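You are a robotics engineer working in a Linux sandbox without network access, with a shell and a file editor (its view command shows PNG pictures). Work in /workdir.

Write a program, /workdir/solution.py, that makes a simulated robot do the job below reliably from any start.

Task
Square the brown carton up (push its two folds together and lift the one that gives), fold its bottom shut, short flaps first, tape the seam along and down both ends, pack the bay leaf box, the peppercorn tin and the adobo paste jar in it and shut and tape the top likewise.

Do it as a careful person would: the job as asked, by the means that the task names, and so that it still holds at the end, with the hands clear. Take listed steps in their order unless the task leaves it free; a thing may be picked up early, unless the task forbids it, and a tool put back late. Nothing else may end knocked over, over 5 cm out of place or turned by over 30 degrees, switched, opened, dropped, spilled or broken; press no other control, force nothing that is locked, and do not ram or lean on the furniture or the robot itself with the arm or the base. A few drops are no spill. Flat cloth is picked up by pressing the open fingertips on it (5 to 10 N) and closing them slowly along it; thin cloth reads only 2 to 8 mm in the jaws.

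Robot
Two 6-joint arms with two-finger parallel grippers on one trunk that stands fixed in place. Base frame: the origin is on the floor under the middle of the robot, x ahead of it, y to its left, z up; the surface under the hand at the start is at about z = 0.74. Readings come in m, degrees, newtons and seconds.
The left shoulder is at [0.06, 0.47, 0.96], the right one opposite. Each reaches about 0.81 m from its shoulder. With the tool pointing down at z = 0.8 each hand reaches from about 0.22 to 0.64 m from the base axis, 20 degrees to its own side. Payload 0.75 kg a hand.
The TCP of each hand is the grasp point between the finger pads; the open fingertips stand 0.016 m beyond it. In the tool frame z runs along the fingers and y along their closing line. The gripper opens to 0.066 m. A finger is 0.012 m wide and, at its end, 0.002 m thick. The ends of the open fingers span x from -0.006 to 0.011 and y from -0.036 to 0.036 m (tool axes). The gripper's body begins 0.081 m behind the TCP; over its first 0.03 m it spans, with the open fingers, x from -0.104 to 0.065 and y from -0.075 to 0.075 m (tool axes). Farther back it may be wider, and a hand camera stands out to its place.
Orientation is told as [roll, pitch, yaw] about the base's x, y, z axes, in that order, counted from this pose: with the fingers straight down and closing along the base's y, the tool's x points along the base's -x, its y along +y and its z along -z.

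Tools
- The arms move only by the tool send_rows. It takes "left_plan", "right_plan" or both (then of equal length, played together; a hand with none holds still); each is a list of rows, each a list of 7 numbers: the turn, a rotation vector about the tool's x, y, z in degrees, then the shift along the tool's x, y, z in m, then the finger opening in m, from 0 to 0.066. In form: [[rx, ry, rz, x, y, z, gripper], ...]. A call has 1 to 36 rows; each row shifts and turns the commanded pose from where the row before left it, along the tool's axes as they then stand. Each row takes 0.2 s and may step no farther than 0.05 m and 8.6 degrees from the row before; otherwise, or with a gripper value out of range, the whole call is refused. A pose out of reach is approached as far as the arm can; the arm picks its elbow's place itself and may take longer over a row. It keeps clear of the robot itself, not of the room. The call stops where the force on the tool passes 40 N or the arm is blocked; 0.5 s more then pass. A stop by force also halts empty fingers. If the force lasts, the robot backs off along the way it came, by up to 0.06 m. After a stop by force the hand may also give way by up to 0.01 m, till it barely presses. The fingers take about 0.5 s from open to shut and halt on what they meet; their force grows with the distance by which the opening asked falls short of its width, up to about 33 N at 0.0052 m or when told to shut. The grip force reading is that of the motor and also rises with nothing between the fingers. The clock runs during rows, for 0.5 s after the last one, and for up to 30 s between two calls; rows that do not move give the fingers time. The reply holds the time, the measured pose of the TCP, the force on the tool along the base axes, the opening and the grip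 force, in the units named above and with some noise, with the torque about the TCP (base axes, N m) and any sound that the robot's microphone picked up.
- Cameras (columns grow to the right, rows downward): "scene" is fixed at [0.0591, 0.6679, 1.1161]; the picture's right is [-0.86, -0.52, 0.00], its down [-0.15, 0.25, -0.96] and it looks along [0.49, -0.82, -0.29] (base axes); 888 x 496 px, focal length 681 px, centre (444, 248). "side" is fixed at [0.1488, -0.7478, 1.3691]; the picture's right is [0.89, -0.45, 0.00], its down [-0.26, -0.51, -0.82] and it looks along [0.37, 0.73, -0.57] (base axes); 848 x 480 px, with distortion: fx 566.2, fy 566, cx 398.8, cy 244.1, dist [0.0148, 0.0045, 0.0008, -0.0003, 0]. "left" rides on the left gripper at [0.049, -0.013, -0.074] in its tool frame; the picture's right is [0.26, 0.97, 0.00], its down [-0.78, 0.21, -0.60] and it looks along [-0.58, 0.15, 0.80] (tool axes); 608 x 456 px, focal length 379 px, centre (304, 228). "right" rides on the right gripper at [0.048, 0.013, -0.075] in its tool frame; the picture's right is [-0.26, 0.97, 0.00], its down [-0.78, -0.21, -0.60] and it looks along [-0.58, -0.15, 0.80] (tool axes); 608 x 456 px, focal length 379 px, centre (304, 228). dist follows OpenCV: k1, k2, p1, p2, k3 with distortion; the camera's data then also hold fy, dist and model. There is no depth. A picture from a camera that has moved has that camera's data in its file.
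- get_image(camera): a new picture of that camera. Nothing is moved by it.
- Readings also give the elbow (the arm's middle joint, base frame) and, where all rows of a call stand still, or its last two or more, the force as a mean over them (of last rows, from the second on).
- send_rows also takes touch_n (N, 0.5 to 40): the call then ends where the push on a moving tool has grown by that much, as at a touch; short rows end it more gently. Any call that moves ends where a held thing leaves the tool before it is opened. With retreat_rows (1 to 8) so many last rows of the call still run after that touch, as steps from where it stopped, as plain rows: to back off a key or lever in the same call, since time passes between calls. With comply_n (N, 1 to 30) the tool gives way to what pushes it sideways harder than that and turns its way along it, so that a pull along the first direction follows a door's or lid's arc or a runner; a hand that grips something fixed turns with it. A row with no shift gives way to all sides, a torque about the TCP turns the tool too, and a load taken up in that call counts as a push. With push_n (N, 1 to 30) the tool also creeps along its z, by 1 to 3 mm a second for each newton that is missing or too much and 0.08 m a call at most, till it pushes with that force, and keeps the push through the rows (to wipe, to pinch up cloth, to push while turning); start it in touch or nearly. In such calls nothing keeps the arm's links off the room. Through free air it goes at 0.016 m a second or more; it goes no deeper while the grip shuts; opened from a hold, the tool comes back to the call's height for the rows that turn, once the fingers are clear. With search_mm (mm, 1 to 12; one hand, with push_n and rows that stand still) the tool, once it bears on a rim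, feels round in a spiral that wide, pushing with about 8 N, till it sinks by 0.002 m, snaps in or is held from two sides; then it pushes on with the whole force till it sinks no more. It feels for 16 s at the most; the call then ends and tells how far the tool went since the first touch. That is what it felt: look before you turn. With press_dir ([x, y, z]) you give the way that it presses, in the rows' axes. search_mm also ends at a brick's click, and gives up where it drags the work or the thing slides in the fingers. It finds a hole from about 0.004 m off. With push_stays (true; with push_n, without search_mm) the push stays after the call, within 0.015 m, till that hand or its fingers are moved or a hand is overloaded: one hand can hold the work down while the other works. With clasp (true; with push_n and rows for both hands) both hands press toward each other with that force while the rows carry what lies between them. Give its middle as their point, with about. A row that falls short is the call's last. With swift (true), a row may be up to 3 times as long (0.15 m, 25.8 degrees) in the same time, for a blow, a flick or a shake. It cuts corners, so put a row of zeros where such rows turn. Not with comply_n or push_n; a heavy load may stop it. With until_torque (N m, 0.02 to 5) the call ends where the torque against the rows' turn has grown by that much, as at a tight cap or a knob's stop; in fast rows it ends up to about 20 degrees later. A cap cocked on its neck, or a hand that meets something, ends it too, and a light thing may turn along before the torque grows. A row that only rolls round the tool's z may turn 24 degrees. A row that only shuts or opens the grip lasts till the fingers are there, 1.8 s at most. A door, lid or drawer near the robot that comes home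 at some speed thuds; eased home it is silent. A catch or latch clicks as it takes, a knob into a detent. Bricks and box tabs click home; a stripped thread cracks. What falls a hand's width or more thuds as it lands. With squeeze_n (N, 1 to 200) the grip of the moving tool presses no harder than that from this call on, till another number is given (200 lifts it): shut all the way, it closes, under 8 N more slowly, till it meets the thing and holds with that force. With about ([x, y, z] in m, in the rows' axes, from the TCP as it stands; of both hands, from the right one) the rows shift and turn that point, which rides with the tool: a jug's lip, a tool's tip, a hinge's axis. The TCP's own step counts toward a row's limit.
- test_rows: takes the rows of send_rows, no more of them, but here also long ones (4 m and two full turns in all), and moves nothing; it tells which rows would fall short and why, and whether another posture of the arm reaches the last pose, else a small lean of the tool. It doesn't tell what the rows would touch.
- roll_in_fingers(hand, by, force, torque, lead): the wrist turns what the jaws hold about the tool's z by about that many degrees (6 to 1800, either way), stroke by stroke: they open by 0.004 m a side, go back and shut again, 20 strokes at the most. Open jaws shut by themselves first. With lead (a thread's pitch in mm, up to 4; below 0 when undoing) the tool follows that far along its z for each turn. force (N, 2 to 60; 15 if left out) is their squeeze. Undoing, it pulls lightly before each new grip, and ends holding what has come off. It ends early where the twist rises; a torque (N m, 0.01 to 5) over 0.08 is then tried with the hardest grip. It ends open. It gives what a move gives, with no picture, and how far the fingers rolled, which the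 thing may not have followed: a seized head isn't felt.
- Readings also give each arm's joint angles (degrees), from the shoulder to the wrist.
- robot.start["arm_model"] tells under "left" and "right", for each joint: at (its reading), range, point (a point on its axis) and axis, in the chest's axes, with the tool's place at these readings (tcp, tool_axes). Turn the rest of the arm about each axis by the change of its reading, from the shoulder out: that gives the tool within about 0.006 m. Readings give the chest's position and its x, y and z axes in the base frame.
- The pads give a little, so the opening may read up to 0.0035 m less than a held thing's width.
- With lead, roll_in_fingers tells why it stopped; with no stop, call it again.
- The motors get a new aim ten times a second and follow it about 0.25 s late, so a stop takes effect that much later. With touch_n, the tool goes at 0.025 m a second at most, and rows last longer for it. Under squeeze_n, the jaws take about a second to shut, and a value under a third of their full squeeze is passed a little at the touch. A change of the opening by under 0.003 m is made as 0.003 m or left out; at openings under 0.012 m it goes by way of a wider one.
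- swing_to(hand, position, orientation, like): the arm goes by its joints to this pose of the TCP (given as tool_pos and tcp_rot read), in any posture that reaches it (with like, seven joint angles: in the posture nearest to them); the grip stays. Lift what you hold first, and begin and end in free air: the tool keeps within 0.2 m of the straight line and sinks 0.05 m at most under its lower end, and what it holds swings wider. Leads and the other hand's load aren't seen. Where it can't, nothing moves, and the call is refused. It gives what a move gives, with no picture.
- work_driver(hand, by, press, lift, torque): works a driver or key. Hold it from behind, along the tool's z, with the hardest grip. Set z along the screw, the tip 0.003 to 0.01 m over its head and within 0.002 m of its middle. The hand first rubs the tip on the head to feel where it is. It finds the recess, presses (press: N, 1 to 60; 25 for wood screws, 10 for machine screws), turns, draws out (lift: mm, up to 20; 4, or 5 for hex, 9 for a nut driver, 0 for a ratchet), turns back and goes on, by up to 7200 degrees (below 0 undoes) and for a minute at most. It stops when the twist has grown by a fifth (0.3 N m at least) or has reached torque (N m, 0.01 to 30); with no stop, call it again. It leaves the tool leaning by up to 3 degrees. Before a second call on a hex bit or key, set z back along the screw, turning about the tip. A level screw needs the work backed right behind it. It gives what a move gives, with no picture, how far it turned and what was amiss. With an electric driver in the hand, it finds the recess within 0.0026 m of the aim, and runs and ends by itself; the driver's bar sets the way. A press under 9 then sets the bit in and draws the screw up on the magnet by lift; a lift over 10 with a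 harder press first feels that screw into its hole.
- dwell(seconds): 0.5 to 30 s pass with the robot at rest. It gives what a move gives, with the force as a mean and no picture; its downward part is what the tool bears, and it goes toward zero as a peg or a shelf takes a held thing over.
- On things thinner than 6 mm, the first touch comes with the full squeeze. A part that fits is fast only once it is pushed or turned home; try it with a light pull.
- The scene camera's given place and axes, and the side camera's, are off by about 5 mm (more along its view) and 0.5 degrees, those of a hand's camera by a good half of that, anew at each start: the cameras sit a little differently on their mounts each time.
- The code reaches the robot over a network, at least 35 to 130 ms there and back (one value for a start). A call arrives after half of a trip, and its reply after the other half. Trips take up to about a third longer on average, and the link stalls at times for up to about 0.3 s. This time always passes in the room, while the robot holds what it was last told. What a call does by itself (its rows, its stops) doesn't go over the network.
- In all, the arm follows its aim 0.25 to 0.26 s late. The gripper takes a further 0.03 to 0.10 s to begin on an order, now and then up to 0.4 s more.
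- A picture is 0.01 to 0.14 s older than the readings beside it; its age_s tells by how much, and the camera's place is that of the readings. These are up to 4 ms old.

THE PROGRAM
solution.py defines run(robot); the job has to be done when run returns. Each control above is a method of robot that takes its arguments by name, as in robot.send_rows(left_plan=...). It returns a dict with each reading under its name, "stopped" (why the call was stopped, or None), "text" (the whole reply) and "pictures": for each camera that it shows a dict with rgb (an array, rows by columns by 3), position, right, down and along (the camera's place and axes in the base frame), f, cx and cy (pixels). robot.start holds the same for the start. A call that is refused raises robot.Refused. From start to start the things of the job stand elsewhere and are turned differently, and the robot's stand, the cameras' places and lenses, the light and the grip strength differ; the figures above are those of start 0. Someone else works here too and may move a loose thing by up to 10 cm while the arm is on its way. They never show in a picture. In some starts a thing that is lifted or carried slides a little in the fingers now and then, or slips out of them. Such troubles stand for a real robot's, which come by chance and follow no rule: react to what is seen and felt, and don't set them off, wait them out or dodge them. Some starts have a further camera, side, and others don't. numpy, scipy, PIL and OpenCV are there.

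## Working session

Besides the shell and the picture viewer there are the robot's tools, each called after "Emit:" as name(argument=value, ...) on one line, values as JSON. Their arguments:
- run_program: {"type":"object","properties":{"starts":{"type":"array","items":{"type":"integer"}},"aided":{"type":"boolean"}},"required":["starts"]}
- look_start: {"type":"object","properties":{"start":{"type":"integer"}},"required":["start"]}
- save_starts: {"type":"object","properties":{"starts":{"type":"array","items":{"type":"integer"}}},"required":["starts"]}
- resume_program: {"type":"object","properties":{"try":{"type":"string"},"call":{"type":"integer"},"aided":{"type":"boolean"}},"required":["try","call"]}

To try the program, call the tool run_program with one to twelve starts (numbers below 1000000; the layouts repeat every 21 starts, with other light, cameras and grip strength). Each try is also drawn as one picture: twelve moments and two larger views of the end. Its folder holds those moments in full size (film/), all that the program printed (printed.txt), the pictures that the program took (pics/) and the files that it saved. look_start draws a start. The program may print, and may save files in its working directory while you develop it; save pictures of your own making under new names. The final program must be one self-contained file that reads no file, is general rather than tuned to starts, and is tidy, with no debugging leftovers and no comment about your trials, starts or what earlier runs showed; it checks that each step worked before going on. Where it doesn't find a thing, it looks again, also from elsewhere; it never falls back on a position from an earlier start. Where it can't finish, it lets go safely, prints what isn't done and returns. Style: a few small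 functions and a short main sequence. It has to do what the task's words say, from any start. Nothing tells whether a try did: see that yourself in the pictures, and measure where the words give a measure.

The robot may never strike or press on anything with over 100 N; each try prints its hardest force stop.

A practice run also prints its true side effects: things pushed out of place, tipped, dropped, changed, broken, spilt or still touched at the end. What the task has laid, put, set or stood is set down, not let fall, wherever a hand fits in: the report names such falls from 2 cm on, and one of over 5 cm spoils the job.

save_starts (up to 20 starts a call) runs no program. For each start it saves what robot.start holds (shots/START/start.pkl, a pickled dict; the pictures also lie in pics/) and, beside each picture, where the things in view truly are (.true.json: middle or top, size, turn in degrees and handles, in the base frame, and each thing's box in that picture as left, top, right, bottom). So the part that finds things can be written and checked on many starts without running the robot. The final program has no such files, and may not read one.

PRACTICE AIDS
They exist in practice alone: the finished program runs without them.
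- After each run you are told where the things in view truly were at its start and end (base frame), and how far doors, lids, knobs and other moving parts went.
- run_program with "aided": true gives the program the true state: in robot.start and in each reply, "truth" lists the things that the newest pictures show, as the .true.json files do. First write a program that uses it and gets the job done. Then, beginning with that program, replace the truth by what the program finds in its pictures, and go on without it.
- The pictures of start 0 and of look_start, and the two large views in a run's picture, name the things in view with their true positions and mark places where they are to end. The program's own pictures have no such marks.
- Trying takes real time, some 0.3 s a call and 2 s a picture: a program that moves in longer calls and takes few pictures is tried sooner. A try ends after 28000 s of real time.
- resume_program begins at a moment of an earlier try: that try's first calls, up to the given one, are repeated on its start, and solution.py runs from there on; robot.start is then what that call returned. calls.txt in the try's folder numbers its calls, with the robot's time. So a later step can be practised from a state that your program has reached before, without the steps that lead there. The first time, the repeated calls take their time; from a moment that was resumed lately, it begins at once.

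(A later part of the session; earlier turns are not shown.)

```bash
cd /workdir; for d in runs/070_*; do echo "== ${d##*start} $(grep -E 'LOOSE|\] (pivoted|lifted|nose down) .*\|' $d/log.txt | grep -v -E 'o[45][0-9] w' | sed -E 's/.*LOOSE ([0-9]+)/ L\1/; s/.*\] (pi|li|no).*\| [-0-9/]* ([-0-9/]*) in hand ([-0-9/]*).*/\1 \2 (\3)/' | head -9 | tr '\n' ' ')"; done; ./lq 070 'TROUBLE|FAILED|MOVED|REPOST|inside|Error' 170 14
```

```text
== 341 pi -21/39 (-47/16/32) li -21/39 (-48/16/32)  L14 pi -21/41 (-45/16/37) li -21/40 (-44/16/36) no -81/90 (-40/18/35)  L20 pi -21/39 (-47/17/35) li -21/39 (-46/16/35) 
== 343  L14 pi 23/41 (-46/16/38) li 23/41 (-47/16/39) no -72/91 (-41/16/40)  L20 pi 24/39 (-46/16/34) li 24/39 (-47/16/34) no -137/88 (-42/17/35) 
== 344 pi -1/39 (-47/16/33) li -1/39 (-47/15/33)  L14 pi -1/39 (-47/15/32) li -2/39 (-47/14/32) no -151/88 (-41/20/32)  L9 pi -1/41 (-46/16/36) li -1/41 (-47/15/36) 
== 345 pi 4/40 (-43/18/36) li 5/40 (-42/19/35)  L14 pi 3/42 (-39/19/38) li 3/41 (-39/18/38) no -61/91 (-45/14/36)  L9 pi 4/42 (-39/19/43) li 4/43 (-38/19/43) 
== 348 pi -6/41 (-41/16/37) li -6/41 (-41/16/37)  L14 pi -7/40 (-46/16/36) li -6/40 (-45/16/36) no -125/89 (-43/18/36)  L9 pi -7/42 (-42/16/39) li -7/42 (-42/15/39) 
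== 349 pi -1/42 (-41/26/36) li 0/42 (-41/27/36)  L14 pi -3/43 (-42/26/39) li -3/43 (-41/27/38) no -26/93 (-44/7/39)  L20 pi -2/43 (-39/27/37) li -2/43 (-38/27/36) 
== 350 pi 15/41 (-51/19/34) li 14/40 (-51/18/33)  L14 pi 14/39 (-53/19/30) li 13/39 (-54/19/30) no -147/88 (-37/14/36)  L20 pi 14/40 (-55/18/33) li 14/40 (-54/18/33) 
== 351  L14 pi 4/44 (-39/19/40) li 4/44 (-39/20/40) no -24/94 (-34/13/41)  L20 pi 4/42 (-45/19/37) li 4/42 (-46/19/38) no -52/92 (-40/13/39) 
== 352  L14 pi 7/41 (-36/15/36) li 7/40 (-36/15/37) no -66/91 (-46/20/33)  L9 pi 8/40 (-36/16/35) li 7/40 (-36/15/35) no -86/90 (-46/21/31) li -115/0 (-2/1/6) 
== 353 pi 15/41 (-50/16/35) li 14/41 (-50/16/34)  L14 pi 13/41 (-49/17/37) li 13/41 (-48/16/37) no -95/90 (-35/14/42)  L20 pi 14/40 (-50/16/31) li 14/39 (-50/16/32) 
== 358  L14 pi 0/41 (-36/9/37) li 0/41 (-35/10/36) no -89/90 (-45/23/35)  L20 pi 0/41 (-36/10/37) li -1/41 (-36/10/37) no -102/90 (-46/23/35) li -161/1 (-20/-8/24) 
== 360  L14 pi -12/41 (-40/17/37) li -12/41 (-40/18/38) no -80/90 (-46/17/35)  L20 pi -12/41 (-39/17/37) li -12/40 (-40/17/36) no -86/90 (-45/16/34) li -125/1 (4/-3/11) 
== 341
    MOVED brown carton [0.338, -0.145, 0.742] [0.382, -0.121, 0.742] -60.0 -95.0 0 calls 141 142
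    REPOSTURE left [ -1.   8. -18.  -0.  11.  -2.]
TROUBLE the bay leaf box is not in the fingers @ ['<lambda>', 'pack', 'pack_one', 'pick', 'check_held']
    REPOSTURE right [  1.  16.   2.  -9. -18.  15.]
    inside [('bay', 0), ('pep', 0), ('ado', 0)]
    REPOSTURE right [  1.  16.   3.  -9. -18.  15.]
    REPOSTURE right [  1.  16.   2.  -8. -17.  14.]
    REPOSTURE left [-2.  7.  2. -0. -8.  0.]
    REPOSTURE right [  1.  17.   2.  -9. -17.  15.]
    REPOSTURE right [  1.  16.   2.  -9. -17.  15.]
    REPOSTURE right [  7.  16.  -2. -17.  -3. -42.]
TROUBLE the bay leaf box is not in the fingers @ ['<lambda>', 'pack', 'pack_one', 'pick', 'check_held']
TROUBLE the right arm cannot swing: it found no way there; nothing moved @ ['withdraw', 'anchor']
TROUBLE the right arm cannot swing: it found no way there; nothing moved @ ['withdraw', 'anchor']
== 343
    REPOSTURE right [  5.  37. -44.  -1.   4.   8.]
    REPOSTURE right [  2.  21.  10.  -0. -33.   0.]
    REPOSTURE right [ -4.  25. -19.  -3.  -8.  -1.]
TROUBLE the right arm cannot swing: it found no way there; nothing moved @ ['place_flat', 'swivel', 'travel', 'anchor']
TROUBLE stopped in row 2 (right hand): the force on the tool passed its limit at 51 N (the readings are from after the stop); the commanded pose is now the measured one @
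    REPOSTURE right [  6.  43. -46.  -1.   1.  10.]
    REPOSTURE right [  1.  24.  14.  -1. -43.  -1.]
TROUBLE stopped in row 5 (right hand): the force on the tool passed its limit at 51 N (the readings are from after the stop); the commanded pose is now the measured one @
    REPOSTURE right [  5.  43. -43.  -2.  -1.   9.]
    REPOSTURE right [ -4.  24.  13.  -2. -44.  -2.]
TROUBLE stopped in row 3 (right hand): the force on the tool passed its limit at 53 N (the readings are from after the stop); the commanded pose is now the measured one @
FAILED
== 344
    MOVED brown carton [0.395, -0.173, 0.742] [0.373, -0.168, 0.742] -92.0 -78.0 0 calls 149 150
    inside [('bay', 0), ('pep', 1674), ('ado', 0)]
    inside [('bay', 0), ('pep', 1706), ('ado', 1323)]
    inside [('bay', 5475), ('pep', 1645), ('ado', 1160)]
== 345
    inside [('bay', 5336), ('pep', 0), ('ado', 4)]
    inside [('bay', 5347), ('pep', 1530), ('ado', 0)]
    inside [('bay', 5448), ('pep', 1544), ('ado', 1486)]
== 348
    REPOSTURE right [  1.  14. -17.   3.   3.   2.]
    REPOSTURE right [ -0.   1.   8.   2. -10.  -5.]
    REPOSTURE right [  3.  30. -38.  -1.   7.   7.]
    REPOSTURE right [  2.   7.  12.  -1. -22.   1.]
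    REPOSTURE right [ 2. 13. -7. -3. -4.  7.]
TROUBLE the right arm cannot swing: it found no way there; nothing moved @ ['place_flat', 'swivel', 'travel', 'anchor']
    REPOSTURE right [  2.   6.  13.  -1. -22.   1.]
    REPOSTURE right [  1.   6.  13.  -1. -22.   1.]
    REPOSTURE right [  2.   6.  13.  -1. -22.   1.]
    REPOSTURE right [ 2. 12. -7. -3. -3.  7.]
TROUBLE the right arm cannot swing: it found no way there; nothing moved @ ['place_flat', 'swivel', 'travel', 'anchor']
    REPOSTURE right [  2.   6.  13.  -1. -22.   1.]
    REPOSTURE right [  2.   6.  12.  -1. -22.   1.]
    REPOSTURE right [  2.   6.  13.  -1. -22.   1.]
== 349
    inside [('bay', 5232), ('pep', 0), ('ado', 0)]
    inside [('bay', 5291), ('pep', 1486), ('ado', 0)]
    inside [('bay', 5333), ('pep', 1533), ('ado', 1160)]
== 350
    MOVED brown carton [0.383, -0.212, 0.742] [0.403, -0.2, 0.742] -71.0 -88.0 0 calls 148 149
    inside [('bay', 5622), ('pep', 0), ('ado', 22)]
    inside [('bay', 5587), ('pep', 1745), ('ado', 0)]
    inside [('bay', 5641), ('pep', 1758), ('ado', 3130)]
== 351
TROUBLE the bay leaf box has moved @ ['<lambda>', 'pack', 'pack_one', 'pick', 'hover_over']
TROUBLE the bay leaf box has moved @ ['<lambda>', 'pack', 'pack_one', 'pick', 'hover_over']
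TROUBLE the bay leaf box has moved @ ['<lambda>', 'pack', 'pack_one', 'pick', 'hover_over']
TROUBLE the bay leaf box has moved @ ['<lambda>', 'pack', 'pack_one', 'pick', 'hover_over']
FAILED
== 352
    REPOSTURE left [ -7.  28. -56.  -1.  27. -13.]
    REPOSTURE left [ -6.  19.   4.  -1. -19.  -9.]
TROUBLE the bay leaf box is not in the fingers @ ['<lambda>', 'pack', 'pack_one', 'pick', 'check_held']
    REPOSTURE right [  4.  13.   2.  -3. -12.   8.]
    inside [('bay', 0), ('pep', 0), ('ado', 0)]
    REPOSTURE right [  4.  13.   1.  -4. -12.   8.]
    REPOSTURE right [  5.  13.   0.  -3. -12.   8.]
    REPOSTURE left [ -6.  20.   3.   0. -19.  -9.]
    REPOSTURE right [  4.  13.   1.  -4. -12.   8.]
    REPOSTURE right [  4.  13.   0.  -3. -12.   8.]
    REPOSTURE right [  4.  13.   1.  -4. -12.   8.]
    REPOSTURE right [  5.  13. -27. -11.  10.   3.]
TROUBLE stopped in row 5 (right hand): the force on the tool passed its limit at 63 N (the readings are from after the stop); the commanded pose is now the measured one @
    REPOSTURE left [ -6.  19.   4.   0. -19.  -9.]
== 353
    MOVED leaflet [0.652, -0.249, 0.873] [0.668, -0.246, 0.873] -88.0 -86.0 0 calls 144 145
    MOVED brown carton [0.407, -0.18, 0.742] [0.418, -0.174, 0.742] -86.0 -95.0 0 calls 149 150
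    inside [('bay', 5407), ('pep', 0), ('ado', 7)]
    inside [('bay', 5493), ('pep', 1680), ('ado', 1)]
TROUBLE the adobo paste jar is not in the fingers @ ['<lambda>', 'pack', 'pack_one', 'pick', 'check_held']
    MOVED pink tray [0.36, 0.108, 0.747] [0.407, 0.092, 0.747] -175.0 -158.0 0 calls 260 261
    REPOSTURE right [ -0.  25.   4.   1. -29.   5.]
    inside [('bay', 19689), ('pep', 0), ('ado', 0)]
    MOVED pink tray [0.407, 0.092, 0.747] [0.343, 0.178, 0.747] -158.0 -162.0 0 calls 262 264
    REPOSTURE right [-10.  22.   3.  -2. -23.   4.]
TROUBLE the right arm cannot swing: it found no way there; nothing moved @ ['withdraw', 'look_for', 'view_from', 'send', 'travel', 'anchor']
TROUBLE stopped in row 4 (right hand): the force on the tool passed its limit at 54 N (the readings are from after the stop); the commanded pose is now the measured one @
TROUBLE the adobo paste jar is not in the fingers @ ['<lambda>', 'pack', 'pack_one', 'pick', 'check_held']
FAILED
== 358
    inside [('bay', 5005), ('pep', 0), ('ado', 0)]
    inside [('bay', 4971), ('pep', 1602), ('ado', 0)]
    inside [('bay', 5032), ('pep', 1649), ('ado', 611)]
== 360
    inside [('bay', 0), ('pep', 1559), ('ado', 0)]
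    inside [('bay', 0), ('pep', 1528), ('ado', 2002)]
TROUBLE stopped in row 4 (left hand): the force on the tool passed its limit at 40 N (the readings are from after the stop); the commanded pose is now the measured one @ 
TROUBLE stopped in row 5 (left hand): the held thing left the tool; the commanded pose is now the measured one @ ['<lambda>', 'pack', 'pack_one', 'pick', 'one', 'move']
    inside [('bay', 0), ('pep', 1542), ('ado', 2093)]
    MOVED pink tray [0.504, 0.095, 0.747] [0.51, 0.09, 0.747] -125.0 -123.0 0 calls 261 262
    inside [('bay', 5173), ('pep', 1550), ('ado', 2076)]
```

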